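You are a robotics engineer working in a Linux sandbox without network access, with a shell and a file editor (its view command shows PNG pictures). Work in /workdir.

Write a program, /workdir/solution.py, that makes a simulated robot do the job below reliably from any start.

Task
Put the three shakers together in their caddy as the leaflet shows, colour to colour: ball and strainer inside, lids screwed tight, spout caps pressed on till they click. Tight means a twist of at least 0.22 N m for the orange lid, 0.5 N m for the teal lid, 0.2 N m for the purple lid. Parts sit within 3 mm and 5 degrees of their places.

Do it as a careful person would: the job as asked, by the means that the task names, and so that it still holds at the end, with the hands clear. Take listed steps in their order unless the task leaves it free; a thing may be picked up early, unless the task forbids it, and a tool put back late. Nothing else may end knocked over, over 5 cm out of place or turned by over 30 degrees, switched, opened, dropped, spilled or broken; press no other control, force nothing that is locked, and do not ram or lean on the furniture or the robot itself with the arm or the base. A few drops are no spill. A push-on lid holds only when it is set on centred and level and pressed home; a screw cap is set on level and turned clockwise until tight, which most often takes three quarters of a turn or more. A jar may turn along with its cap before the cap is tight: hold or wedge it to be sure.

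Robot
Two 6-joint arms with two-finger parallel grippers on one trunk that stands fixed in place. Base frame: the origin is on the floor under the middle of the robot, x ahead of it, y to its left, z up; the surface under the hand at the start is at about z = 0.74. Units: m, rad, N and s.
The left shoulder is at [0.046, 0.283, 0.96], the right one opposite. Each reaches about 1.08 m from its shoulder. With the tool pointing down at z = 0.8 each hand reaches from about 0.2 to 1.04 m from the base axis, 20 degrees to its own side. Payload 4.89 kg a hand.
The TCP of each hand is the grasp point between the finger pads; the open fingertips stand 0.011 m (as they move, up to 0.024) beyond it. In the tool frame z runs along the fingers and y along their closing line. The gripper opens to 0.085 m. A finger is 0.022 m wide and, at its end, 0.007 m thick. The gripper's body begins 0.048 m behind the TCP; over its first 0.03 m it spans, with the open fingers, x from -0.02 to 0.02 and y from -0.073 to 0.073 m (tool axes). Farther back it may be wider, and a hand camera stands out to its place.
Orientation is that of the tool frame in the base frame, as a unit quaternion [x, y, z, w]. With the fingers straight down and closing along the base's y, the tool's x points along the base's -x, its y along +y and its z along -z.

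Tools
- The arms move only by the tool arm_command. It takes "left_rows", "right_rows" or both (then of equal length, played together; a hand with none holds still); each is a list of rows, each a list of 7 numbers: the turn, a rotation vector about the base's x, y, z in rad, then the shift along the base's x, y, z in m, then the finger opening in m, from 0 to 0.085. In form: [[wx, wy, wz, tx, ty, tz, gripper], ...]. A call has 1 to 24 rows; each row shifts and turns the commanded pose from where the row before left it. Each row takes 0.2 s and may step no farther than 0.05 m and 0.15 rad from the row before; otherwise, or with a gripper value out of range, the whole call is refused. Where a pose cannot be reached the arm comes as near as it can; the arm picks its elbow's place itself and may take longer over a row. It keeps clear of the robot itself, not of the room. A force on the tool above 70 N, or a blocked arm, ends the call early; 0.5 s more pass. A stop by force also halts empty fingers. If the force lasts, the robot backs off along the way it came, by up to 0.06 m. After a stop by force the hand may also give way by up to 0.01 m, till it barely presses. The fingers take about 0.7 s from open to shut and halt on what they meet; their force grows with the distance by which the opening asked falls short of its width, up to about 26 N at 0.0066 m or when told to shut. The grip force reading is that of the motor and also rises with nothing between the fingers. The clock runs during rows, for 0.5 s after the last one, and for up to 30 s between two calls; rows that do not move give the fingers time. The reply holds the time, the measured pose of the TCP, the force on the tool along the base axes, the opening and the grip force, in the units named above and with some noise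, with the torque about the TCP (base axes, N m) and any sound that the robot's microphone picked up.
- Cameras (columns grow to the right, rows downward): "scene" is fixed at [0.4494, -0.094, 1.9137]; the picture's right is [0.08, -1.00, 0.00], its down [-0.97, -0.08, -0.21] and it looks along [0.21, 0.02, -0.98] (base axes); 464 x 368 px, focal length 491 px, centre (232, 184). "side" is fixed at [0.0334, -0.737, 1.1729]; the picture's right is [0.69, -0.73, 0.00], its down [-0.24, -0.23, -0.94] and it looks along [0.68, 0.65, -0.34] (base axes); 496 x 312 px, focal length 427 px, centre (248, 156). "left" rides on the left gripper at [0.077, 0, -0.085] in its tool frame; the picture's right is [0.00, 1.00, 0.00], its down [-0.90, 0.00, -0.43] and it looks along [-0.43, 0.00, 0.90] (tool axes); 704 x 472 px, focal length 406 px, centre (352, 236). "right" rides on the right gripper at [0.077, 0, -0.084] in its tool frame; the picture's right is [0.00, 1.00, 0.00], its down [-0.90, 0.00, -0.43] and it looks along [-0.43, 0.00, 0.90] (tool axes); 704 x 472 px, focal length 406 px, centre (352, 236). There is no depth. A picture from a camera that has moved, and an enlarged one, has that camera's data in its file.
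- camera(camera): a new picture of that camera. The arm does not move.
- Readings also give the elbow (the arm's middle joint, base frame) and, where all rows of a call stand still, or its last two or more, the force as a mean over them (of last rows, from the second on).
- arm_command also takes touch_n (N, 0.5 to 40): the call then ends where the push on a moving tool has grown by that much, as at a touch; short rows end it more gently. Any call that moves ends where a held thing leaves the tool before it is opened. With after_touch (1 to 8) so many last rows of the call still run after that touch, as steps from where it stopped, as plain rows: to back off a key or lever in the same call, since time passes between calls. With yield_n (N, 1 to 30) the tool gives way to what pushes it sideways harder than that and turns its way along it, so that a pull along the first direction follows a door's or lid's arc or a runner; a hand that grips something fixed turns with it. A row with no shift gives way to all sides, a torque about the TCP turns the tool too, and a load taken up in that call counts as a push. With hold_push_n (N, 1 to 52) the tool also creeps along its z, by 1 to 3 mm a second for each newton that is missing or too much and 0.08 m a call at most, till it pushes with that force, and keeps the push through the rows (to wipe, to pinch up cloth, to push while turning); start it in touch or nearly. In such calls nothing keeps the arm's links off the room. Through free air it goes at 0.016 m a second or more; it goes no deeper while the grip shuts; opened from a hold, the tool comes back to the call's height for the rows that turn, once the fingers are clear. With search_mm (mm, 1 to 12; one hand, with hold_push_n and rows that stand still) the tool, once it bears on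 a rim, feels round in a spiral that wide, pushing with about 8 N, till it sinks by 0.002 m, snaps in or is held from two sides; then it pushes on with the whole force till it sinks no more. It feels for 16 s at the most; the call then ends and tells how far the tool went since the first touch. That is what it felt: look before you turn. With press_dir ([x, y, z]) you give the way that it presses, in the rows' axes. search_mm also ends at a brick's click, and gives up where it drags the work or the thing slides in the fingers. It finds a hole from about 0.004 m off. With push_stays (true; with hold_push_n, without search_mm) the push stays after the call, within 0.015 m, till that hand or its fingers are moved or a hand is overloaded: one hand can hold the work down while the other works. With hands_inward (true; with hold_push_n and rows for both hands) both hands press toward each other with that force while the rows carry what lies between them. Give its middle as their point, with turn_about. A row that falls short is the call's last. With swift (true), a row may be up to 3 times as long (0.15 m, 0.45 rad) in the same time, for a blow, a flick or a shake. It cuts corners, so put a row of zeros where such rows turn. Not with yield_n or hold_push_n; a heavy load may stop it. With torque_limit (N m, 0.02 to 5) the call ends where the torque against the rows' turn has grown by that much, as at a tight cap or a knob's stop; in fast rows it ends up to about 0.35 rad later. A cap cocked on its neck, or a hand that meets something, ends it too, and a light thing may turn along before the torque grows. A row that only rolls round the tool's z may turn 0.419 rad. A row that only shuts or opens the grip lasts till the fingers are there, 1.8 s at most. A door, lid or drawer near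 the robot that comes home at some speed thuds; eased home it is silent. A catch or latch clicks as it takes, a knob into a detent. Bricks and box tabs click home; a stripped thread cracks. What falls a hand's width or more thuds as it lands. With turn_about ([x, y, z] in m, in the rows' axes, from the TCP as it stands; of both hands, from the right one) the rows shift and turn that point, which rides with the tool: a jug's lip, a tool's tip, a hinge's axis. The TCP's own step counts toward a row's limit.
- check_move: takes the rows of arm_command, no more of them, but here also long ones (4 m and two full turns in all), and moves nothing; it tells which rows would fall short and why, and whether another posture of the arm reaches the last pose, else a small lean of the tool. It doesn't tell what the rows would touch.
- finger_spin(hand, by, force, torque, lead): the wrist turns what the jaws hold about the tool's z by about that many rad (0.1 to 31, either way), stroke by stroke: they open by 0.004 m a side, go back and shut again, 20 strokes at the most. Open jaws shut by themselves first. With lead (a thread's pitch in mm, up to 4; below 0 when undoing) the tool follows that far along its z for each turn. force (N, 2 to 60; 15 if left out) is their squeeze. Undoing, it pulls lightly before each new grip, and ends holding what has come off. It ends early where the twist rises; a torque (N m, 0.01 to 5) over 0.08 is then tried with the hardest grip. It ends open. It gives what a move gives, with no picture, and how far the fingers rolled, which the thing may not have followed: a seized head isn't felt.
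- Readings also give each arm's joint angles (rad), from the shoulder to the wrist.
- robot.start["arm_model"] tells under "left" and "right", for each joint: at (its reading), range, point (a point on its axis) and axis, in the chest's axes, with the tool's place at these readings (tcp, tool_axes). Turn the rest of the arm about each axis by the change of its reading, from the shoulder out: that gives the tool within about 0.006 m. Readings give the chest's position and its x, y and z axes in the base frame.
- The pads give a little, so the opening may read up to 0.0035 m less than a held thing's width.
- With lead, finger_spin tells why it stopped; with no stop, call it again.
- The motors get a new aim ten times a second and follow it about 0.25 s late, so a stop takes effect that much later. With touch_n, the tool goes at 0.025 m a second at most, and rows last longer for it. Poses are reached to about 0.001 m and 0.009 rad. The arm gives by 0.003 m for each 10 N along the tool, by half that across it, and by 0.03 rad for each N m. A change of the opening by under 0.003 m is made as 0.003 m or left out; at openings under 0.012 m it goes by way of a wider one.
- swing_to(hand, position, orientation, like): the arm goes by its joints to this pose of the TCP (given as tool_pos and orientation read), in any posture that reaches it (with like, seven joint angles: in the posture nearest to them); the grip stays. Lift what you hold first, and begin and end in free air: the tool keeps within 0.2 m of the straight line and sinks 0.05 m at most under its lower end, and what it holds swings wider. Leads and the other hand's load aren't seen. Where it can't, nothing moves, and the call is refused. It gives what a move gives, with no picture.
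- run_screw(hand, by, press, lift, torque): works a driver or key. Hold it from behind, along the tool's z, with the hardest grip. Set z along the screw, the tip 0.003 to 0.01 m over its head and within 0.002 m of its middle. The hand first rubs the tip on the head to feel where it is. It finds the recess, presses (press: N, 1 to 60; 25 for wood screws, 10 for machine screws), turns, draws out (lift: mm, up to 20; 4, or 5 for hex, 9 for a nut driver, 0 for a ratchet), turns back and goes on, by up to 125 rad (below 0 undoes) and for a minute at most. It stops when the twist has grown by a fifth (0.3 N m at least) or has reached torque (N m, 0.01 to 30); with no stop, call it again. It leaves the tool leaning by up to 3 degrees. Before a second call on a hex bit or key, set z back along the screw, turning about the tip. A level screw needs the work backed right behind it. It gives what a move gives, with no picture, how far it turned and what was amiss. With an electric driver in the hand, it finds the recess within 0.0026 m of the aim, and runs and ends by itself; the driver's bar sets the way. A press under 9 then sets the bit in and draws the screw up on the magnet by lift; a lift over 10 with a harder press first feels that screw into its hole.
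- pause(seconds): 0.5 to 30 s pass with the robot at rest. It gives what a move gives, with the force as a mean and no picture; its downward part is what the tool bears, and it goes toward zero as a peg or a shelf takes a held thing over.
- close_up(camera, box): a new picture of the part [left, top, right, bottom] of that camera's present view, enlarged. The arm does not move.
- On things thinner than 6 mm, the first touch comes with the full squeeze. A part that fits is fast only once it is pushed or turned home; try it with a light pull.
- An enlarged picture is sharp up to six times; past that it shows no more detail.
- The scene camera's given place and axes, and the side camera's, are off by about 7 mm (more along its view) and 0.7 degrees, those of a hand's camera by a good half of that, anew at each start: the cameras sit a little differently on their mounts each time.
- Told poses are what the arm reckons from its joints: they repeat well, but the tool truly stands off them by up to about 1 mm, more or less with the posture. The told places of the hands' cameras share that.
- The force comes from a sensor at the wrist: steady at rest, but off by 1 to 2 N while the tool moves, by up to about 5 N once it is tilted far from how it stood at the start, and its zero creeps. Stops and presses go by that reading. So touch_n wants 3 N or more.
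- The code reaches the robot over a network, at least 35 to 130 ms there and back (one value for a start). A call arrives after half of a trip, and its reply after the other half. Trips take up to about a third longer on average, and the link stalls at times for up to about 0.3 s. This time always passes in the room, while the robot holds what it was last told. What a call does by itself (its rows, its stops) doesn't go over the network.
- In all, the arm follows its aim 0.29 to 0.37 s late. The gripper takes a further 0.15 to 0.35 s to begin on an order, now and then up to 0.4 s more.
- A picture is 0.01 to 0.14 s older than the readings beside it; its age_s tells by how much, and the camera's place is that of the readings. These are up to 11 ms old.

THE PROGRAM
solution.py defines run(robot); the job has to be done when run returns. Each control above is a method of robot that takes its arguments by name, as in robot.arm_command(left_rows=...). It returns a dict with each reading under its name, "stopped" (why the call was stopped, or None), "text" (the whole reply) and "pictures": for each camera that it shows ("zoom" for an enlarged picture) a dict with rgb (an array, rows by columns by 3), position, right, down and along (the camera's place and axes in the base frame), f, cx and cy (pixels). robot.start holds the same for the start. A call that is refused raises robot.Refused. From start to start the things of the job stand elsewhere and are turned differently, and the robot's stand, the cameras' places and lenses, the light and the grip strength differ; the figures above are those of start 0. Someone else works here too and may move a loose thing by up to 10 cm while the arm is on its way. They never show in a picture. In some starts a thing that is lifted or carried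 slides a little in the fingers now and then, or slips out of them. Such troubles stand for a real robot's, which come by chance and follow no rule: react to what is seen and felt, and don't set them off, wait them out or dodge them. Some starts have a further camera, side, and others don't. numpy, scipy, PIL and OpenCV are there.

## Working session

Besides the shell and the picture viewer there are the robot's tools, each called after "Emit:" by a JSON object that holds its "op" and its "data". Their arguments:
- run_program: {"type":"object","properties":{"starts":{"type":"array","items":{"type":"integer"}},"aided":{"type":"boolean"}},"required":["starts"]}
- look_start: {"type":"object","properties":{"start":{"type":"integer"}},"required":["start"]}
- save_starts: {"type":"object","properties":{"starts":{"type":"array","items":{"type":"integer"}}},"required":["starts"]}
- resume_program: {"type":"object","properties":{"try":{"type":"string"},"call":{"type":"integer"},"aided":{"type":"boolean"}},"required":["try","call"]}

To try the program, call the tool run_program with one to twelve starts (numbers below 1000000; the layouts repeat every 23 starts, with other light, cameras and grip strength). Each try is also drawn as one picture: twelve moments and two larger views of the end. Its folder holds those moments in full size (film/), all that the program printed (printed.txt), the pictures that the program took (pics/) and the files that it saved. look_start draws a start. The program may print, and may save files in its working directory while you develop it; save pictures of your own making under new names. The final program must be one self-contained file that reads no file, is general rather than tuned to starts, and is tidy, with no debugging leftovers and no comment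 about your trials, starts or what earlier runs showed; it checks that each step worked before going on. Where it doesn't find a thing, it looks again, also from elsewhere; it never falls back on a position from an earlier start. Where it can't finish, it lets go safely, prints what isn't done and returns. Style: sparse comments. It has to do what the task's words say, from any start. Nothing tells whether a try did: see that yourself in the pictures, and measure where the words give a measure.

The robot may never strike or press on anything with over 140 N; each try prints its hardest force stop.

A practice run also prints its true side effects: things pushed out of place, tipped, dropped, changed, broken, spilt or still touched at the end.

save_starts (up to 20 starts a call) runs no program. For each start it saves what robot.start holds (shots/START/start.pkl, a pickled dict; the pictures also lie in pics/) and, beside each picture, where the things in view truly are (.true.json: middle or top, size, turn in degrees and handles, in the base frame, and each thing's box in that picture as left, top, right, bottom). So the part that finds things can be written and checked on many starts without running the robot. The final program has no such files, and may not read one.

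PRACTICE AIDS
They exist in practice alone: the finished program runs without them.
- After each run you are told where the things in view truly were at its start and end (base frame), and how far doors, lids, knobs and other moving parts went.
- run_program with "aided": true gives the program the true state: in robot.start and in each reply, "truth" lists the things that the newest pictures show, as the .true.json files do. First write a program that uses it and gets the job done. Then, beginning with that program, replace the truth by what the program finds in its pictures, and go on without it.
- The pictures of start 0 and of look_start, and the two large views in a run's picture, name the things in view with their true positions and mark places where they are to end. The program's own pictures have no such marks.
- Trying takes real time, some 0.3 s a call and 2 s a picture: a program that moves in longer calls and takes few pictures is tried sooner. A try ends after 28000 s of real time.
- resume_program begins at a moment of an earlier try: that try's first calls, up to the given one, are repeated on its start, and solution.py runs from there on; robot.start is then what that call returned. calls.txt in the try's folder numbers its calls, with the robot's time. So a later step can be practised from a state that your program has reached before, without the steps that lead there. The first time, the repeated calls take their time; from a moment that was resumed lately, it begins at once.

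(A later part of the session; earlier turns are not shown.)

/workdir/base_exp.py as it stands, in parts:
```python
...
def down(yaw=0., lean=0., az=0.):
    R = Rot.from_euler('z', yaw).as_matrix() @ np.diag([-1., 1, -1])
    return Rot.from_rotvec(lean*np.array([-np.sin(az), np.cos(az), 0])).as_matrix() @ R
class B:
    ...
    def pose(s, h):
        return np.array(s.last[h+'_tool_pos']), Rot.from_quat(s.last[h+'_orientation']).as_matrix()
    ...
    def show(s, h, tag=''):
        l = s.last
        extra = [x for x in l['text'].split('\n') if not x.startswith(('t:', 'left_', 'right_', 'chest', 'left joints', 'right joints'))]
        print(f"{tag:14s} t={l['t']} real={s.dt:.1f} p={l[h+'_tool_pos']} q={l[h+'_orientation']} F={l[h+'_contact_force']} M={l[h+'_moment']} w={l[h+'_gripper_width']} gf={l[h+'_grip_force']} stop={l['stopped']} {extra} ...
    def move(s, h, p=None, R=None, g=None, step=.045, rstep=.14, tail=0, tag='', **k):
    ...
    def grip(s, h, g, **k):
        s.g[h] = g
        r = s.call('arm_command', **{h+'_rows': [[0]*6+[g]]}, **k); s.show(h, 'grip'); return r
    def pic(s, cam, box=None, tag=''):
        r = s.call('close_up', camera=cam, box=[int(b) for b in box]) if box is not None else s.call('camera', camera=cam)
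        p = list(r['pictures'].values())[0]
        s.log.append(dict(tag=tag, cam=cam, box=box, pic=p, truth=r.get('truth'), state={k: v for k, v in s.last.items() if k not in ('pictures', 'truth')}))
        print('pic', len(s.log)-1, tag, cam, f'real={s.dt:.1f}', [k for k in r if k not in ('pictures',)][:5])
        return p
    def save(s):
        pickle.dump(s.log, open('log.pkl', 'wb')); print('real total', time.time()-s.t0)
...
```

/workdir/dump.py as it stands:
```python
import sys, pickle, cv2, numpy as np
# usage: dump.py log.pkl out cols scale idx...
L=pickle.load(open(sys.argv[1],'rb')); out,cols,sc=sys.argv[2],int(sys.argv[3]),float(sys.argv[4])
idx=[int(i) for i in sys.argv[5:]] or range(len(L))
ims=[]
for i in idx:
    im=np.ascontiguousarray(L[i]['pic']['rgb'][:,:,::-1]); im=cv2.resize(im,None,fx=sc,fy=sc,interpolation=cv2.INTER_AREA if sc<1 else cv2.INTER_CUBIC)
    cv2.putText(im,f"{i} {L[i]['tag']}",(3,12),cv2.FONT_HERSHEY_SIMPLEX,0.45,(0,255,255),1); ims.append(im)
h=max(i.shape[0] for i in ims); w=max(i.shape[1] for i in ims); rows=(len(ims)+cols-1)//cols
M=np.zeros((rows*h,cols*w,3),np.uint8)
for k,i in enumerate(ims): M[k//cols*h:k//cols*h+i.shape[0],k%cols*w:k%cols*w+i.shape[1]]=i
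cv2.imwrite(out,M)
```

View /workdir/tmp/a.png

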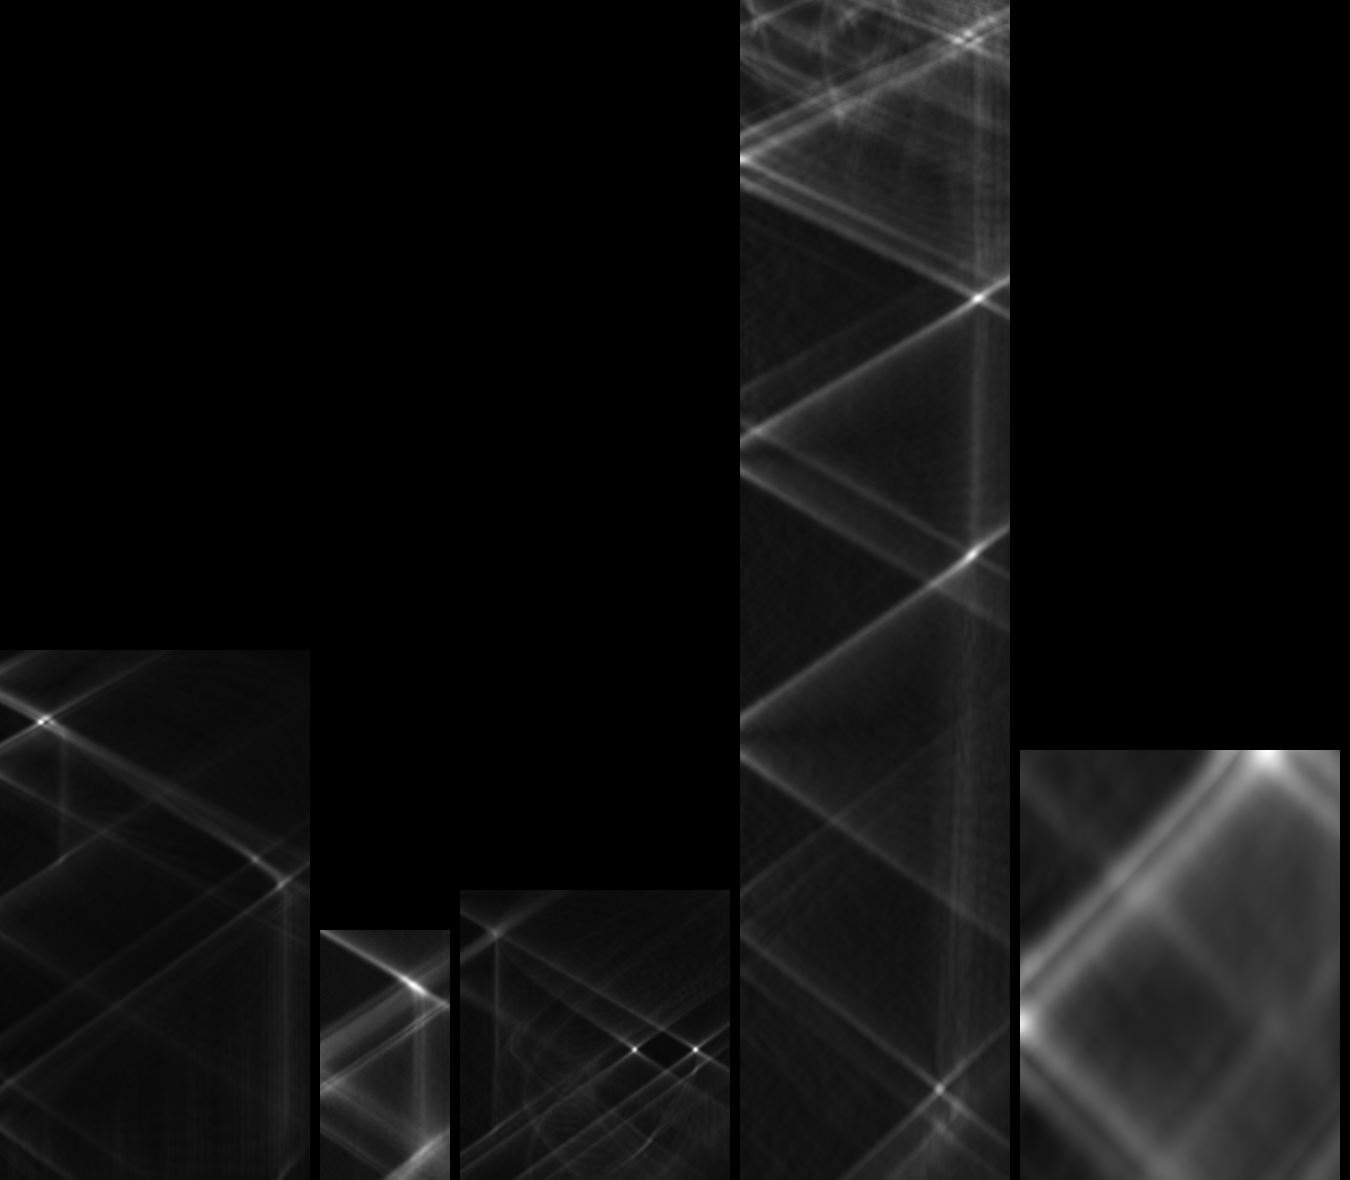

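```bash
cd /workdir; cp base_exp.py solution.py; cat >> solution.py <<'E'
def run(robot):
    b = B(robot)
    T = robot.start['truth']
    def get(name, k=0): return np.array([t for t in T if t['name'] == name][k]['centre'])
    def tr(name):
        b.pic('scene', tag='truth'); print('   TRUTH', [(t['centre'], t['yaw'], t['tilt'], t['foot_top_z']) for t in b.last['truth'] if t['name'] == name])
    W = np.array([.583, -.1524])
    def at(h, xy, z, R=None, **k): return b.move(h, [xy[0], xy[1], z], down() if R is None else R, **k)
    h = 'left'
    c = get('teal shaker cup')
    at(h, c, .95); at(h, c, .858-.012, g=.07, tail=1); b.grip(h, 0); at(h, c, 1.0); b.pic(h, tag='cup held')
    at(h, W, 1.0); at(h, W, .895, tail=1); b.pic(h, tag='cup over well')
    at(h, W, .845, touch_n=5, step=.01); b.pic(h, tag='cup in well'); tr('teal shaker cup')
    b.grip(h, .07); at(h, W, .95); tr('teal shaker cup'); b.pic(h, tag='cup placed')
    at(h, [.55, .15], 1.0)
    h = 'right'
    c = get('mixing ball')
    at(h, c, .9); at(h, c, .775, g=.05, tail=1); b.pic(h, tag='at ball'); b.grip(h, 0); at(h, c, .93); b.pic(h, tag='ball held')
    at(h, W, .93); at(h, W, .90, tail=1); b.pic(h, tag='ball over cup')
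    at(h, W, .84, touch_n=3, step=.005); b.pic(h, tag='ball in cup')
    b.move(h, b.pose(h)[0]+[0, 0, .004])
    b.grip(h, .034); b.pic(h, tag='ball dropped'); at(h, W, .95); tr('mixing ball')
    at(h, [.55, -.4], 1.0)
    h = 'left'
    c = get('white strainer')
    at(h, c, .86, g=.026); at(h, c, .748+.012+.024, tail=1); b.pic(h, tag='at strainer'); b.grip(h, 0); at(h, c, .93); b.pic(h, tag='strainer held')
    at(h, W, .93); at(h, W, .912, tail=1); b.pic(h, tag='strainer over cup')
    at(h, W, .885, touch_n=4, step=.005); b.pic(h, tag='strainer on cup')
    b.grip(h, .026); at(h, W, .95); b.pic(h, tag='strainer placed'); tr('white strainer')
    at(h, [.5, .2], 1.0)
    h = 'right'
    c = get('teal lid')
    at(h, c, .88, g=.08); at(h, c, .74+.024, tail=1); b.pic(h, tag='at lid'); b.grip(h, 0); at(h, c, .93); b.pic(h, tag='lid held')
    at(h, W, .93); at(h, W, .902, tail=1); b.pic(h, tag='lid over cup')
    at(h, W, .86, touch_n=5, step=.005); b.pic(h, tag='lid on cup'); tr('teal lid')
    for k in range(10):
        p, R = b.pose(h)
        b.move(h, None, Rot.from_euler('z', -.28).as_matrix() @ R, hold_push_n=6, torque_limit=.6, tail=2, tag='turn')
        if k % 3 == 0: tr('teal lid'); print([(t['name'], t['yaw'], t['centre']) for t in b.last['truth'] if t['name'] in ('teal shaker cup', 'shaker caddy')])
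    b.save()
E
```

```text
(no output)
```

Emit:
{"op": "run_program", "data": {"starts": [2], "aided": true}}

```text
start 2: the program ran to its end; ended at 83 s after 75 calls; force stops 0; side effects: sh lid1 is still touched; picture: runs/005_start2/film.png
truly, at the start (base frame, m): shaker caddy middle [0.584, -0.152, 0.766], turned -91.0 degrees; orange shaker cup middle [0.584, 0.24, 0.803], turned 74.0 degrees; mixing ball middle [0.518, -0.389, 0.763], turned -104.0 degrees; white strainer middle [0.525, 0.047, 0.759], turned -55.0 degrees; teal shaker cup middle [0.672, 0.253, 0.803], turned 156.0 degrees; mixing ball middle [0.709, -0.412, 0.763], turned -115.0 degrees; white strainer middle [0.42, -0.027, 0.751], turned -173.0 degrees; purple shaker cup middle [0.658, 0.088, 0.803], turned -53.0 degrees; mixing ball middle [0.63, -0.415, 0.763], turned 120.0 degrees; white strainer middle [0.512, 0.154, 0.759], turned 110.0 degrees; orange lid middle [0.657, -0.49, 0.77], turned -154.0 degrees; orange spout cap middle [0.664, -0.235, 0.757], turned 87.0 degrees; teal lid middle [0.766, -0.52, 0.762], turned -144.0 degrees; teal spout cap middle [0.676, -0.337, 0.757], turned -128.0 degrees; purple lid middle [0.493, -0.661, 0.762], turned -176.0 degrees; purple spout cap middle [0.538, -0.327, 0.757], turned -169.0 degrees
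truly, at the end (base frame, m): shaker caddy middle [0.583, -0.152, 0.766], turned -91.0 degrees; orange shaker cup middle [0.584, 0.24, 0.803], turned 74.0 degrees; mixing ball middle [0.619, -0.428, 0.767], turned 144.0 degrees; white strainer middle [0.583, -0.152, 0.765], turned -58.0 degrees; teal shaker cup middle [0.607, -0.461, 0.777], turned 136.0 degrees; mixing ball middle [0.709, -0.412, 0.763], turned -115.0 degrees; white strainer middle [0.42, -0.027, 0.751], turned -173.0 degrees; purple shaker cup middle [0.658, 0.088, 0.803], turned -53.0 degrees; mixing ball middle [0.642, -0.265, 0.763], turned 12.0 degrees; white strainer middle [0.512, 0.154, 0.759], turned 110.0 degrees; orange lid middle [0.659, -0.491, 0.77], turned -154.0 degrees; orange spout cap middle [0.664, -0.235, 0.757], turned 87.0 degrees; teal lid middle [0.584, -0.152, 0.806], turned 54.0 degrees; teal spout cap middle [0.681, -0.33, 0.757], turned -139.0 degrees; purple lid middle [0.493, -0.661, 0.762], turned -176.0 degrees; purple spout cap middle [0.538, -0.327, 0.757], turned -169.0 degrees
36, -0.1523, 0.8499] q=[0.14, 0.99, -0.002, 0.001] F=[0.0, 0.0, -0.2] M=[0.0, 0.0, 0.0] w=0.0608 gf=40.4 stop=None []
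pic 23 truth scene real=0.4 ['stopped', 'text', 'taken', 'truth']
   TRUTH [([0.584, -0.152, 0.849], -161.0, 0, [0.826, 0.872])]
[('shaker caddy', -91.0, [0.584, -0.152, 0.766]), ('teal shaker cup', 136.0, [0.607, -0.461, 0.777])]
turn           t=70.7 real=1.6 p=[0.5837, -0.1524, 0.8393] q=[0.277, 0.961, 0.001, 0.0] F=[-0.5, -0.6, 0.2] M=[0.11, -0.07, 0.0] w=0.0608 gf=40.7 stop=None []
turn           t=72.2 real=1.2 p=[0.5836, -0.1525, 0.8316] q=[0.408, 0.913, 0.001, 0.0] F=[-0.4, -0.6, -0.3] M=[0.1, -0.05, 0.0] w=0.0608 gf=41.1 stop=None []
turn           t=74.0 real=1.4 p=[0.5836, -0.1522, 0.8206] q=[0.531, 0.848, 0.0, -0.001] F=[0.1, 0.2, 0.5] M=[0.01, 0.03, -0.01] w=0.0608 gf=40.4 stop=None []
pic 24 truth scene real=0.5 ['stopped', 'text', 'taken', 'truth']
   TRUTH [([0.584, -0.153, 0.82], 151.0, 0, [0.797, 0.842])]
[('shaker caddy', -91.0, [0.584, -0.152, 0.766]), ('teal shaker cup', 136.0, [0.607, -0.461, 0.777])]
turn           t=75.6 real=1.3 p=[0.5839, -0.1524, 0.8118] q=[0.645, 0.764, 0.0, -0.001] F=[-0.4, -0.1, 0.3] M=[0.03, -0.05, 0.03] w=0.0608 gf=41.0 stop=None []
turn           t=77.1 real=1.7 p=[0.5841, -0.1521, 0.8073] q=[0.746, 0.666, 0.0, 0.002] F=[1.2, -0.6, 7.1] M=[-0.1, -0.04, 0.04] w=0.0608 gf=40.4 stop=None []
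turn           t=78.7 real=2.5 p=[0.5838, -0.1524, 0.8073] q=[0.831, 0.556, 0.0, 0.002] F=[-0.5, -0.6, 8.0] M=[-0.18, 0.04, 0.04] w=0.0608 gf=40.4 stop=None []
pic 25 truth scene real=0.5 ['stopped', 'text', 'taken', 'truth']
   TRUTH [([0.584, -0.153, 0.806], 103.0, 0, [0.784, 0.829])]
[('shaker caddy', -91.0, [0.584, -0.152, 0.766]), ('teal shaker cup', 136.0, [0.607, -0.461, 0.777])]
turn           t=80.3 real=2.4 p=[0.5836, -0.1521, 0.8073] q=[0.901, 0.434, 0.0, 0.002] F=[-0.1, 0.3, 5.5] M=[-0.05, 0.08, 0.03] w=0.0608 gf=40.3 stop=None []
turn           t=81.8 real=2.7 p=[0.5834, -0.1526, 0.8074] q=[0.953, 0.303, 0.0, 0.002] F=[0.8, -1.0, 5.8] M=[0.08, 0.13, 0.01] w=0.0608 gf=40.2 stop=None []
turn           t=83.3 real=2.5 p=[0.5839, -0.1521, 0.8074] q=[0.986, 0.166, 0.0, 0.003] F=[-0.1, -1.3, 6.9] M=[0.05, 0.09, -0.02] w=0.0608 gf=41.0 stop=None []
pic 26 truth scene real=0.6 ['stopped', 'text', 'taken', 'truth']
   TRUTH [([0.584, -0.152, 0.806], 54.0, 0, [0.784, 0.829])]
[('shaker caddy', -91.0, [0.583, -0.152, 0.766]), ('teal shaker cup', 136.0, [0.607, -0.461, 0.777])]
real total 85.08561849594116
```

```bash
cd /workdir; d=$(ls -d runs/* | tail -1); echo $d; grep -v '^pic' $d/printed.txt | head -70 | cut -c1-330; python3 dump.py $d/log.pkl tmp/a.png 4 0.6 $(python3 -c "
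import pickle;L=pickle.load(open('$d/log.pkl','rb'));print(*[i for i,l in enumerate(L) if l['tag']!='truth'])")
```

```text
runs/005_start2
move           t=1.9 real=1.3 p=[0.6715, 0.2528, 0.9497] q=[0.0, 1.0, -0.001, -0.001] F=[-0.1, -0.2, 0.2] M=[0.02, -0.02, 0.0] w=0.0851 gf=0.0 stop=None []
move           t=3.5 real=0.7 p=[0.672, 0.253, 0.8457] q=[0.0, 1.0, -0.001, -0.001] F=[-0.3, 0.0, 0.6] M=[0.0, -0.04, 0.0] w=0.0705 gf=0.2 stop=None []
grip           t=5.7 real=1.4 p=[0.672, 0.253, 0.846] q=[0.0, 1.0, -0.001, 0.0] F=[-0.2, 0.0, 0.7] M=[-0.02, -0.03, 0.01] w=0.0528 gf=41.1 stop=None []
move           t=7.3 real=1.7 p=[0.672, 0.2532, 0.9999] q=[0.0, 1.0, 0.003, 0.001] F=[0.0, 0.1, -0.8] M=[-0.03, 0.01, 0.0] w=0.0528 gf=41.0 stop=None []
move           t=10.2 real=2.3 p=[0.5833, -0.1535, 0.9995] q=[-0.001, 1.0, 0.0, 0.001] F=[-0.3, 0.5, -0.4] M=[-0.07, -0.02, -0.01] w=0.0528 gf=41.0 stop=None []
move           t=11.7 real=1.1 p=[0.5827, -0.1516, 0.8952] q=[-0.001, 1.0, -0.001, 0.001] F=[-0.3, 0.3, -0.4] M=[-0.04, -0.05, 0.0] w=0.0528 gf=40.8 stop=None []
move           t=14.6 real=2.2 p=[0.5829, -0.1521, 0.8517] q=[0.003, 1.0, 0.0, 0.0] F=[0.0, -0.1, 1.2] M=[0.03, -0.01, 0.0] w=0.0528 gf=40.5 stop=stopped in row 6 (left hand): the force on the tool changed by as much as was asked; the commanded pose now lies on the row's line, as far along as the tool got ["stopped in row 6 (lef
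   TRUTH [([0.583, -0.152, 0.809], 156.0, 0, [0.754, 0.864])]
grip           t=16.3 real=1.5 p=[0.5829, -0.152, 0.8517] q=[0.003, 1.0, 0.0, 0.0] F=[-0.1, 0.1, 0.2] M=[-0.03, -0.01, 0.0] w=0.0709 gf=0.1 stop=None []
move           t=17.6 real=0.8 p=[0.5826, -0.1525, 0.95] q=[-0.001, 1.0, 0.0, 0.0] F=[-0.4, -0.2, -0.2] M=[0.04, -0.06, -0.01] w=0.0709 gf=0.0 stop=None []
   TRUTH [([0.583, -0.152, 0.809], 156.0, 0, [0.754, 0.864])]
move           t=20.0 real=1.0 p=[0.5492, 0.1501, 0.9999] q=[-0.001, 1.0, -0.002, 0.0] F=[-0.5, 0.5, 0.2] M=[-0.07, -0.08, 0.0] w=0.0705 gf=0.1 stop=None []
move           t=21.5 real=0.7 p=[0.5181, -0.3891, 0.9001] q=[0.0, 1.0, -0.001, 0.0] F=[0.2, 0.4, 0.3] M=[-0.04, 0.03, -0.01] w=0.0851 gf=0.1 stop=None []
move           t=23.0 real=0.7 p=[0.5178, -0.3893, 0.7751] q=[0.0, 1.0, 0.0, 0.0] F=[0.1, 0.0, -0.3] M=[0.01, 0.0, 0.01] w=0.05 gf=0.1 stop=None []
grip           t=24.6 real=0.8 p=[0.5178, -0.3893, 0.775] q=[0.0, 1.0, 0.0, 0.0] F=[0.1, 0.3, 0.3] M=[-0.02, 0.01, 0.0] w=0.0296 gf=40.9 stop=None []
move           t=26.2 real=1.0 p=[0.5179, -0.3887, 0.9296] q=[0.0, 1.0, 0.0, 0.0] F=[0.2, 0.1, -0.3] M=[0.01, 0.02, -0.02] w=0.0296 gf=40.7 stop=None []
move           t=28.4 real=1.4 p=[0.5829, -0.152, 0.9308] q=[-0.001, 1.0, 0.0, 0.0] F=[-0.1, -0.5, -0.2] M=[0.07, -0.05, -0.03] w=0.0296 gf=40.9 stop=None []
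move           t=29.5 real=1.1 p=[0.5825, -0.1527, 0.8995] q=[0.0, 1.0, 0.0, 0.0] F=[0.2, 0.4, -0.3] M=[-0.06, 0.04, -0.02] w=0.0296 gf=40.1 stop=None []
move           t=31.2 real=1.6 p=[0.5832, -0.1529, 0.8854] q=[0.0, 1.0, 0.0, 0.0] F=[0.3, 0.2, -0.6] M=[-0.03, 0.03, -0.03] w=0.0296 gf=40.5 stop=stopped in row 5 (right hand): the force on the tool changed by as much as was asked; the commanded pose now lies on the row's line, as far along as the tool got ["stopped in row 5 (ri
move           t=32.2 real=0.8 p=[0.583, -0.1531, 0.8895] q=[0.0, 1.0, 0.0, 0.0] F=[0.2, 0.6, -0.6] M=[-0.08, 0.02, -0.02] w=0.0296 gf=41.0 stop=None []
grip           t=33.5 real=1.0 p=[0.583, -0.1531, 0.8892] q=[0.0, 1.0, 0.0, 0.0] F=[0.2, 0.0, -0.3] M=[0.0, 0.0, -0.03] w=0.0352 gf=0.1 stop=None []
move           t=34.8 real=1.0 p=[0.583, -0.1522, 0.95] q=[0.0, 1.0, 0.0, 0.0] F=[0.4, 0.4, -1.9] M=[-0.05, 0.06, -0.01] w=0.0352 gf=0.0 stop=None []
   TRUTH [([0.583, -0.152, 0.938], -105.0, 3, [0.922, 0.954]), ([0.709, -0.412, 0.763], -115.0, 0, [0.748, 0.778]), ([0.63, -0.415, 0.763], 120.0, 0, [0.748, 0.778])]
move           t=36.8 real=1.8 p=[0.5494, -0.4, 0.9999] q=[0.0, 1.0, 0.002, 0.001] F=[0.1, 0.3, -0.7] M=[-0.06, 0.02, -0.01] w=0.0352 gf=0.0 stop=None []
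move           t=38.3 real=1.3 p=[0.5246, 0.047, 0.8601] q=[-0.001, 1.0, 0.002, -0.002] F=[0.0, -0.1, -0.3] M=[0.0, 0.01, 0.01] w=0.026 gf=0.1 stop=None []
move           t=39.7 real=1.0 p=[0.5255, 0.0466, 0.7834] q=[-0.001, 1.0, 0.001, 0.003] F=[-0.3, 0.2, 0.3] M=[-0.06, -0.03, 0.01] w=0.026 gf=0.0 stop=None []
grip           t=41.1 real=1.3 p=[0.5255, 0.0466, 0.7835] q=[-0.001, 1.0, 0.001, 0.003] F=[-0.2, 0.4, 0.6] M=[-0.06, -0.02, 0.01] w=0.0127 gf=40.6 stop=None []
move           t=42.6 real=1.7 p=[0.5244, 0.0473, 0.9303] q=[0.003, 1.0, -0.001, -0.002] F=[-0.1, 0.0, -0.3] M=[-0.02, 0.0, -0.02] w=0.0127 gf=40.7 stop=None []
move           t=44.4 real=1.7 p=[0.5834, -0.152, 0.9302] q=[-0.002, 1.0, -0.002, 0.001] F=[-0.1, 0.0, -0.2] M=[-0.03, 0.0, 0.01] w=0.0127 gf=40.8 stop=None []
move           t=45.6 real=0.9 p=[0.5832, -0.1523, 0.9113] q=[0.001, 1.0, 0.001, 0.001] F=[0.0, 0.1, 0.2] M=[-0.02, 0.0, 0.01] w=0.0127 gf=41.6 stop=None []
move           t=47.6 real=1.8 p=[0.5831, -0.1525, 0.8852] q=[0.001, 1.0, 0.001, 0.001] F=[-0.2, 0.3, 0.5] M=[-0.07, -0.02, 0.01] w=0.0127 gf=41.0 stop=None []
grip           t=49.0 real=1.0 p=[0.5831, -0.1525, 0.8852] q=[0.001, 1.0, 0.001, 0.001] F=[-0.4, -0.1, 0.2] M=[-0.01, -0.04, 0.0] w=0.0264 gf=0.0 stop=None []
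move           t=50.2 real=0.8 p=[0.583, -0.1522, 0.9503] q=[0.001, 1.0, -0.004, 0.0] F=[0.0, 0.2, -0.1] M=[-0.05, 0.01, -0.02] w=0.0264 gf=0.0 stop=None []
   TRUTH [([0.583, -0.152, 0.765], -58.0, 0, [0.754, 0.776]), ([0.42, -0.027, 0.751], -173.0, 0, [0.74, 0.762]), ([0.512, 0.154, 0.759], 110.0, 0, [0.748, 0.77])]
move           t=52.9 real=2.2 p=[0.4997, 0.1994, 0.9996] q=[-0.003, 1.0, -0.001, -0.001] F=[-0.2, 0.1, 0.5] M=[-0.02, -0.03, 0.0] w=0.0264 gf=0.1 stop=None []
move           t=55.2 real=2.1 p=[0.7661, -0.5203, 0.8806] q=[0.003, 1.0, 0.0, -0.001] F=[-0.3, 0.1, -0.4] M=[-0.01, -0.06, -0.03] w=0.0804 gf=0.1 stop=None ['heard: thud']
move           t=56.8 real=0.7 p=[0.7662, -0.52, 0.7634] q=[-0.001, 1.0, 0.0, 0.001] F=[0.2, 0.0, 0.5] M=[0.02, 0.02, 0.01] w=0.0804 gf=0.0 stop=None []
grip           t=58.8 real=1.4 p=[0.7661, -0.5199, 0.7636] q=[-0.001, 1.0, 0.0, 0.001] F=[-0.3, 0.3, 0.3] M=[-0.02, -0.04, 0.01] w=0.0608 gf=40.7 stop=None []
move           t=60.4 real=1.4 p=[0.7662, -0.5197, 0.9305] q=[-0.001, 1.0, 0.0, 0.001] F=[-0.2, -0.4, -0.6] M=[0.07, -0.04, 0.0] w=0.0608 gf=40.7 stop=None []
move           t=63.2 real=2.1 p=[0.5828, -0.153, 0.9299] q=[0.0, 1.0, 0.003, -0.001] F=[-0.3, -0.2, -0.2] M=[0.05, -0.06, -0.01] w=0.0608 gf=40.5 stop=None []
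move           t=64.3 real=1.3 p=[0.5833, -0.1523, 0.9017] q=[0.0, 1.0, -0.002, 0.001] F=[-0.5, -0.2, -0.1] M=[0.05, -0.09, -0.01] w=0.0608 gf=41.1 stop=None []
move           t=67.0 real=1.9 p=[0.5833, -0.1522, 0.8609] q=[0.0, 1.0, -0.002, 0.001] F=[-0.1, -0.4, 0.0] M=[0.08, -0.04, -0.02] w=0.0608 gf=40.9 stop=None []
   TRUTH [([0.584, -0.153, 0.86], -145.0, 0, [0.837, 0.883])]
turn           t=68.9 real=1.8 p=[0.5836, -0.1523, 0.8499] q=[0.14, 0.99, -0.002, 0.001] F=[0.0, 0.0, -0.2] M=[0.0, 0.0, 0.0] w=0.0608 gf=40.4 stop=None []
   TRUTH [([0.584, -0.152, 0.849], -161.0, 0, [0.826, 0.872])]
[('shaker caddy', -91.0, [0.584, -0.152, 0.766]), ('teal shaker cup', 136.0, [0.607, -0.461, 0.777])]
turn           t=70.7 real=1.6 p=[0.5837, -0.1524, 0.8393] q=[0.277, 0.961, 0.001, 0.0] F=[-0.5, -0.6, 0.2] M=[0.11, -0.07, 0.0] w=0.0608 gf=40.7 stop=None []
turn           t=72.2 real=1.2 p=[0.5836, -0.1525, 0.8316] q=[0.408, 0.913, 0.001, 0.0] F=[-0.4, -0.6, -0.3] M=[0.1, -0.05, 0.0] w=0.0608 gf=41.1 stop=None []
turn           t=74.0 real=1.4 p=[0.5836, -0.1522, 0.8206] q=[0.531, 0.848, 0.0, -0.001] F=[0.1, 0.2, 0.5] M=[0.01, 0.03, -0.01] w=0.0608 gf=40.4 stop=None []
   TRUTH [([0.584, -0.153, 0.82], 151.0, 0, [0.797, 0.842])]
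[('shaker caddy', -91.0, [0.584, -0.152, 0.766]), ('teal shaker cup', 136.0, [0.607, -0.461, 0.777])]
turn           t=75.6 real=1.3 p=[0.5839, -0.1524, 0.8118] q=[0.645, 0.764, 0.0, -0.001] F=[-0.4, -0.1, 0.3] M=[0.03, -0.05, 0.03] w=0.0608 gf=41.0 stop=None []
turn           t=77.1 real=1.7 p=[0.5841, -0.1521, 0.8073] q=[0.746, 0.666, 0.0, 0.002] F=[1.2, -0.6, 7.1] M=[-0.1, -0.04, 0.04] w=0.0608 gf=40.4 stop=None []
turn           t=78.7 real=2.5 p=[0.5838, -0.1524, 0.8073] q=[0.831, 0.556, 0.0, 0.002] F=[-0.5, -0.6, 8.0] M=[-0.18, 0.04, 0.04] w=0.0608 gf=40.4 stop=None []
   TRUTH [([0.584, -0.153, 0.806], 103.0, 0, [0.784, 0.829])]
[('shaker caddy', -91.0, [0.584, -0.152, 0.766]), ('teal shaker cup', 136.0, [0.607, -0.461, 0.777])]
turn           t=80.3 real=2.4 p=[0.5836, -0.1521, 0.8073] q=[0.901, 0.434, 0.0, 0.002] F=[-0.1, 0.3, 5.5] M=[-0.05, 0.08, 0.03] w=0.0608 gf=40.3 stop=None []
turn           t=81.8 real=2.7 p=[0.5834, -0.1526, 0.8074] q=[0.953, 0.303, 0.0, 0.002] F=[0.8, -1.0, 5.8] M=[0.08, 0.13, 0.01] w=0.0608 gf=40.2 stop=None []
turn           t=83.3 real=2.5 p=[0.5839, -0.1521, 0.8074] q=[0.986, 0.166, 0.0, 0.003] F=[-0.1, -1.3, 6.9] M=[0.05, 0.09, -0.02] w=0.0608 gf=41.0 stop=None []
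   TRUTH [([0.584, -0.152, 0.806], 54.0, 0, [0.784, 0.829])]
[('shaker caddy', -91.0, [0.583, -0.152, 0.766]), ('teal shaker cup', 136.0, [0.607, -0.461, 0.777])]
real total 85.08561849594116
```

View /workdir/tmp/a.png

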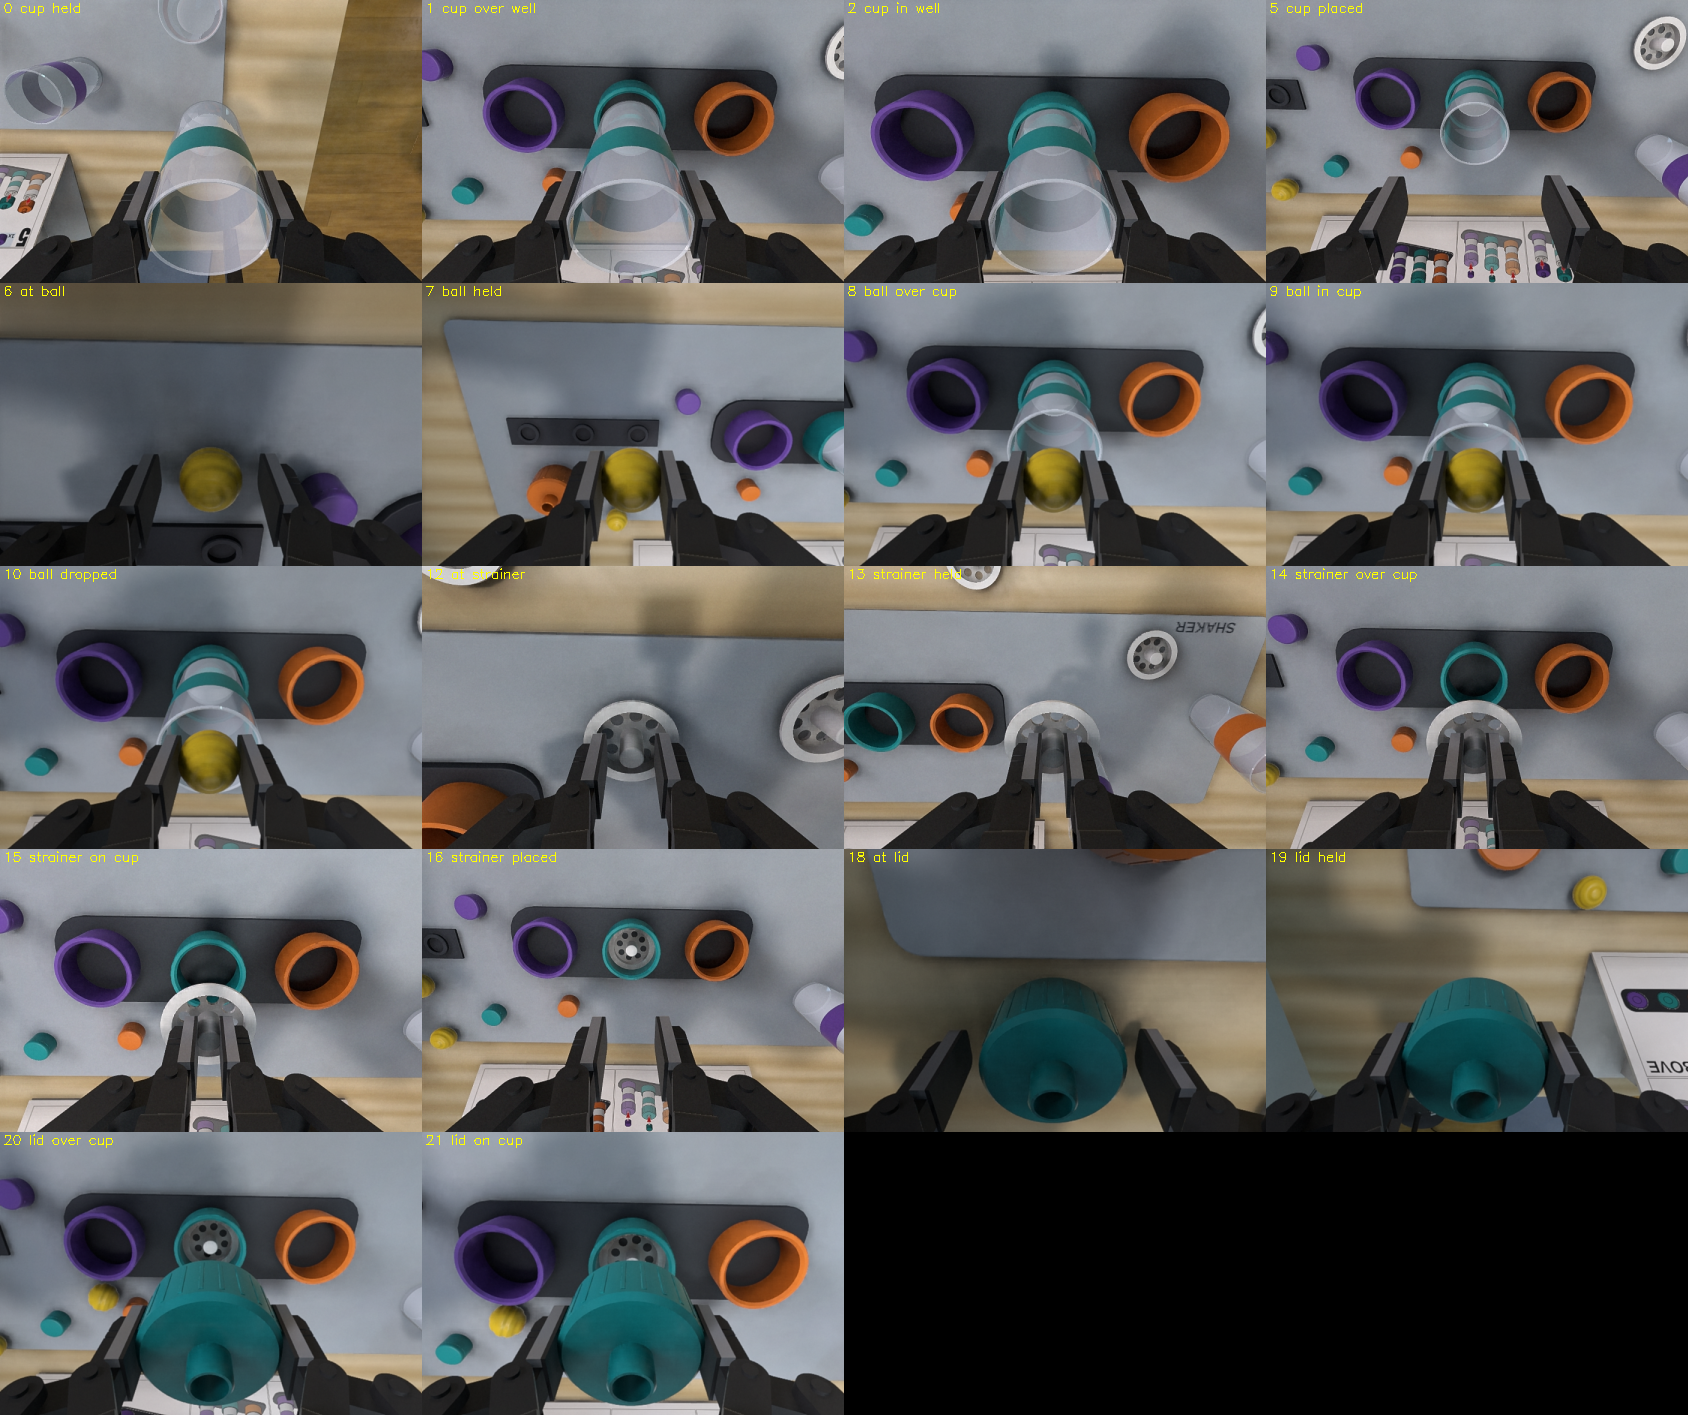

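```bash
cd /workdir; python3 - <<'E'
s=open('solution.py').read()
s=s.replace("""    at(h, W, .84, touch_n=3, step=.005); b.pic(h, tag='ball in cup')
    b.move(h, b.pose(h)[0]+[0, 0, .004])
    b.grip(h, .034)""","""    at(h, W, .891, tail=1)
    b.grip(h, .038)""")
s=s.replace("at(h, W, .885, touch_n=4","at(h, W, .88, touch_n=4").replace("at(h, W, .93); at(h, W, .902, tail=1)","at(h, W, .93); at(h, W, .908, tail=1)")
s=s.replace("""stop={l['stopped']} {extra}")""","""stop={(l['stopped'] or '')[:90]} {[x[:250] for x in extra if not x.startswith('stopped')]}")""")
s=s.replace("        print('pic', len(s.log)-1, tag, cam, f'real={s.dt:.1f}', [k for k in r if k not in ('pictures',)][:5])\n","")
open('solution.py','w').write(s)
open('base_exp.py','w').write(s[:s.index('def run(robot)')])
E
```

```text
(no output)
```

Emit:
{"op": "run_program", "data": {"starts": [2], "aided": true}}

```text
start 2: the program ran to its end; ended at 83 s after 73 calls; force stops 0; side effects: sh lid1 is still touched; picture: runs/006_start2/film.png
truly, at the start (base frame, m): shaker caddy middle [0.584, -0.152, 0.766], turned -91.0 degrees; orange shaker cup middle [0.584, 0.24, 0.803], turned 74.0 degrees; mixing ball middle [0.518, -0.389, 0.763], turned -104.0 degrees; white strainer middle [0.525, 0.047, 0.759], turned -55.0 degrees; teal shaker cup middle [0.672, 0.253, 0.803], turned 156.0 degrees; mixing ball middle [0.709, -0.412, 0.763], turned -115.0 degrees; white strainer middle [0.42, -0.027, 0.751], turned -173.0 degrees; purple shaker cup middle [0.658, 0.088, 0.803], turned -53.0 degrees; mixing ball middle [0.63, -0.415, 0.763], turned 120.0 degrees; white strainer middle [0.512, 0.154, 0.759], turned 110.0 degrees; orange lid middle [0.657, -0.49,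 0.77], turned -154.0 degrees; orange spout cap middle [0.664, -0.235, 0.757], turned 87.0 degrees; teal lid middle [0.766, -0.52, 0.762], turned -144.0 degrees; teal spout cap middle [0.676, -0.337, 0.757], turned -128.0 degrees; purple lid middle [0.493, -0.661, 0.762], turned -176.0 degrees; purple spout cap middle [0.538, -0.327, 0.757], turned -169.0 degrees
truly, at the end (base frame, m): shaker caddy middle [0.584, -0.152, 0.766], turned -91.0 degrees; orange shaker cup middle [0.584, 0.24, 0.803], turned 74.0 degrees; mixing ball middle [0.584, -0.154, 0.773], turned -124.0 degrees; white strainer middle [0.585, -0.153, 0.867], turned -75.0 degrees; teal shaker cup middle [0.584, -0.153, 0.809], turned 137.0 degrees; mixing ball middle [0.709, -0.412, 0.763], turned -115.0 degrees; white strainer middle [0.42, -0.027, 0.751], turned -173.0 degrees; purple shaker cup middle [0.658, 0.088, 0.803], turned -53.0 degrees; mixing ball middle [0.63, -0.415, 0.763], turned 120.0 degrees; white strainer middle [0.512, 0.154, 0.759], turned 110.0 degrees; orange lid middle [0.657, -0.49, 0.77], turned -154.0 degrees; orange spout cap middle [0.664, -0.235, 0.757], turned 87.0 degrees; teal lid middle [0.584, -0.153, 0.879], turned 55.0 degrees; teal spout cap middle [0.676, -0.337, 0.757], turned -128.0 degrees; purple lid middle [0.493, -0.661, 0.762], turned -176.0 degrees; purple spout cap middle [0.538, -0.327, 0.757], turned -169.0 degrees
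01, 1.0, -0.001, -0.001] F=[-0.8, -0.1, 1.1] M=[0.02, -0.09, -0.03] w=0.0608 gf=40.7 stop=stopped in row 8 (right hand): the force on the tool changed by as much as was asked; the  []
   TRUTH [([0.583, -0.152, 0.881], -145.0, 0, [0.858, 0.903])]
turn           t=67.6 real=2.0 p=[0.5843, -0.1527, 0.8822] q=[0.137, 0.991, 0.001, 0.003] F=[0.4, -1.1, 6.2] M=[-0.05, -0.15, -0.01] w=0.0608 gf=41.0 stop= []
   TRUTH [([0.584, -0.153, 0.88], -160.0, 0, [0.858, 0.903])]
[('shaker caddy', -91.0, [0.584, -0.152, 0.766]), ('teal shaker cup', 146.0, [0.585, -0.153, 0.809])]
turn           t=69.4 real=1.9 p=[0.5836, -0.1525, 0.8823] q=[0.275, 0.962, -0.001, 0.004] F=[0.0, -2.0, 6.5] M=[-0.06, 0.02, 0.02] w=0.0608 gf=40.6 stop= []
turn           t=70.9 real=1.8 p=[0.5833, -0.1529, 0.8822] q=[0.406, 0.914, 0.0, 0.005] F=[0.0, -0.7, 5.0] M=[0.02, -0.02, -0.01] w=0.0608 gf=40.8 stop= []
turn           t=72.7 real=1.8 p=[0.5832, -0.1529, 0.882] q=[0.53, 0.848, 0.0, 0.004] F=[0.6, -0.9, 4.3] M=[-0.03, 0.08, -0.01] w=0.0608 gf=40.6 stop= []
   TRUTH [([0.584, -0.153, 0.88], 151.0, 0, [0.857, 0.903])]
[('shaker caddy', -91.0, [0.584, -0.152, 0.766]), ('teal shaker cup', 142.0, [0.584, -0.153, 0.809])]
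turn           t=74.5 real=1.9 p=[0.5832, -0.1531, 0.8815] q=[0.642, 0.767, 0.001, 0.002] F=[-0.5, -1.7, 7.2] M=[-0.09, -0.01, -0.01] w=0.0608 gf=40.3 stop= []
turn           t=76.0 real=1.6 p=[0.5836, -0.1529, 0.8813] q=[0.744, 0.668, -0.001, 0.001] F=[-0.8, 0.1, 4.4] M=[-0.04, 0.03, 0.02] w=0.0608 gf=40.8 stop= []
turn           t=77.6 real=1.5 p=[0.5835, -0.1528, 0.8811] q=[0.831, 0.556, -0.001, 0.002] F=[-1.1, -0.3, 6.6] M=[0.01, 0.06, 0.01] w=0.0608 gf=40.7 stop= []
   TRUTH [([0.584, -0.153, 0.879], 103.0, 0, [0.857, 0.902])]
[('shaker caddy', -91.0, [0.584, -0.152, 0.766]), ('teal shaker cup', 139.0, [0.584, -0.153, 0.809])]
turn           t=79.2 real=1.6 p=[0.5834, -0.1527, 0.881] q=[0.9, 0.437, -0.001, 0.002] F=[-1.1, -0.7, 7.2] M=[0.06, 0.09, 0.05] w=0.0608 gf=40.6 stop= []
turn           t=80.8 real=1.5 p=[0.5833, -0.1525, 0.8809] q=[0.952, 0.307, 0.0, 0.001] F=[0.5, -0.4, 6.9] M=[0.02, 0.04, 0.02] w=0.0608 gf=40.7 stop= []
turn           t=82.5 real=1.8 p=[0.5837, -0.1524, 0.8807] q=[0.985, 0.172, -0.002, 0.001] F=[-0.9, -0.6, 6.8] M=[0.06, 0.11, 0.03] w=0.0608 gf=40.3 stop= []
   TRUTH [([0.584, -0.153, 0.879], 55.0, 0, [0.856, 0.901])]
[('shaker caddy', -91.0, [0.584, -0.152, 0.766]), ('teal shaker cup', 137.0, [0.584, -0.153, 0.809])]
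real total 73.78055191040039
```

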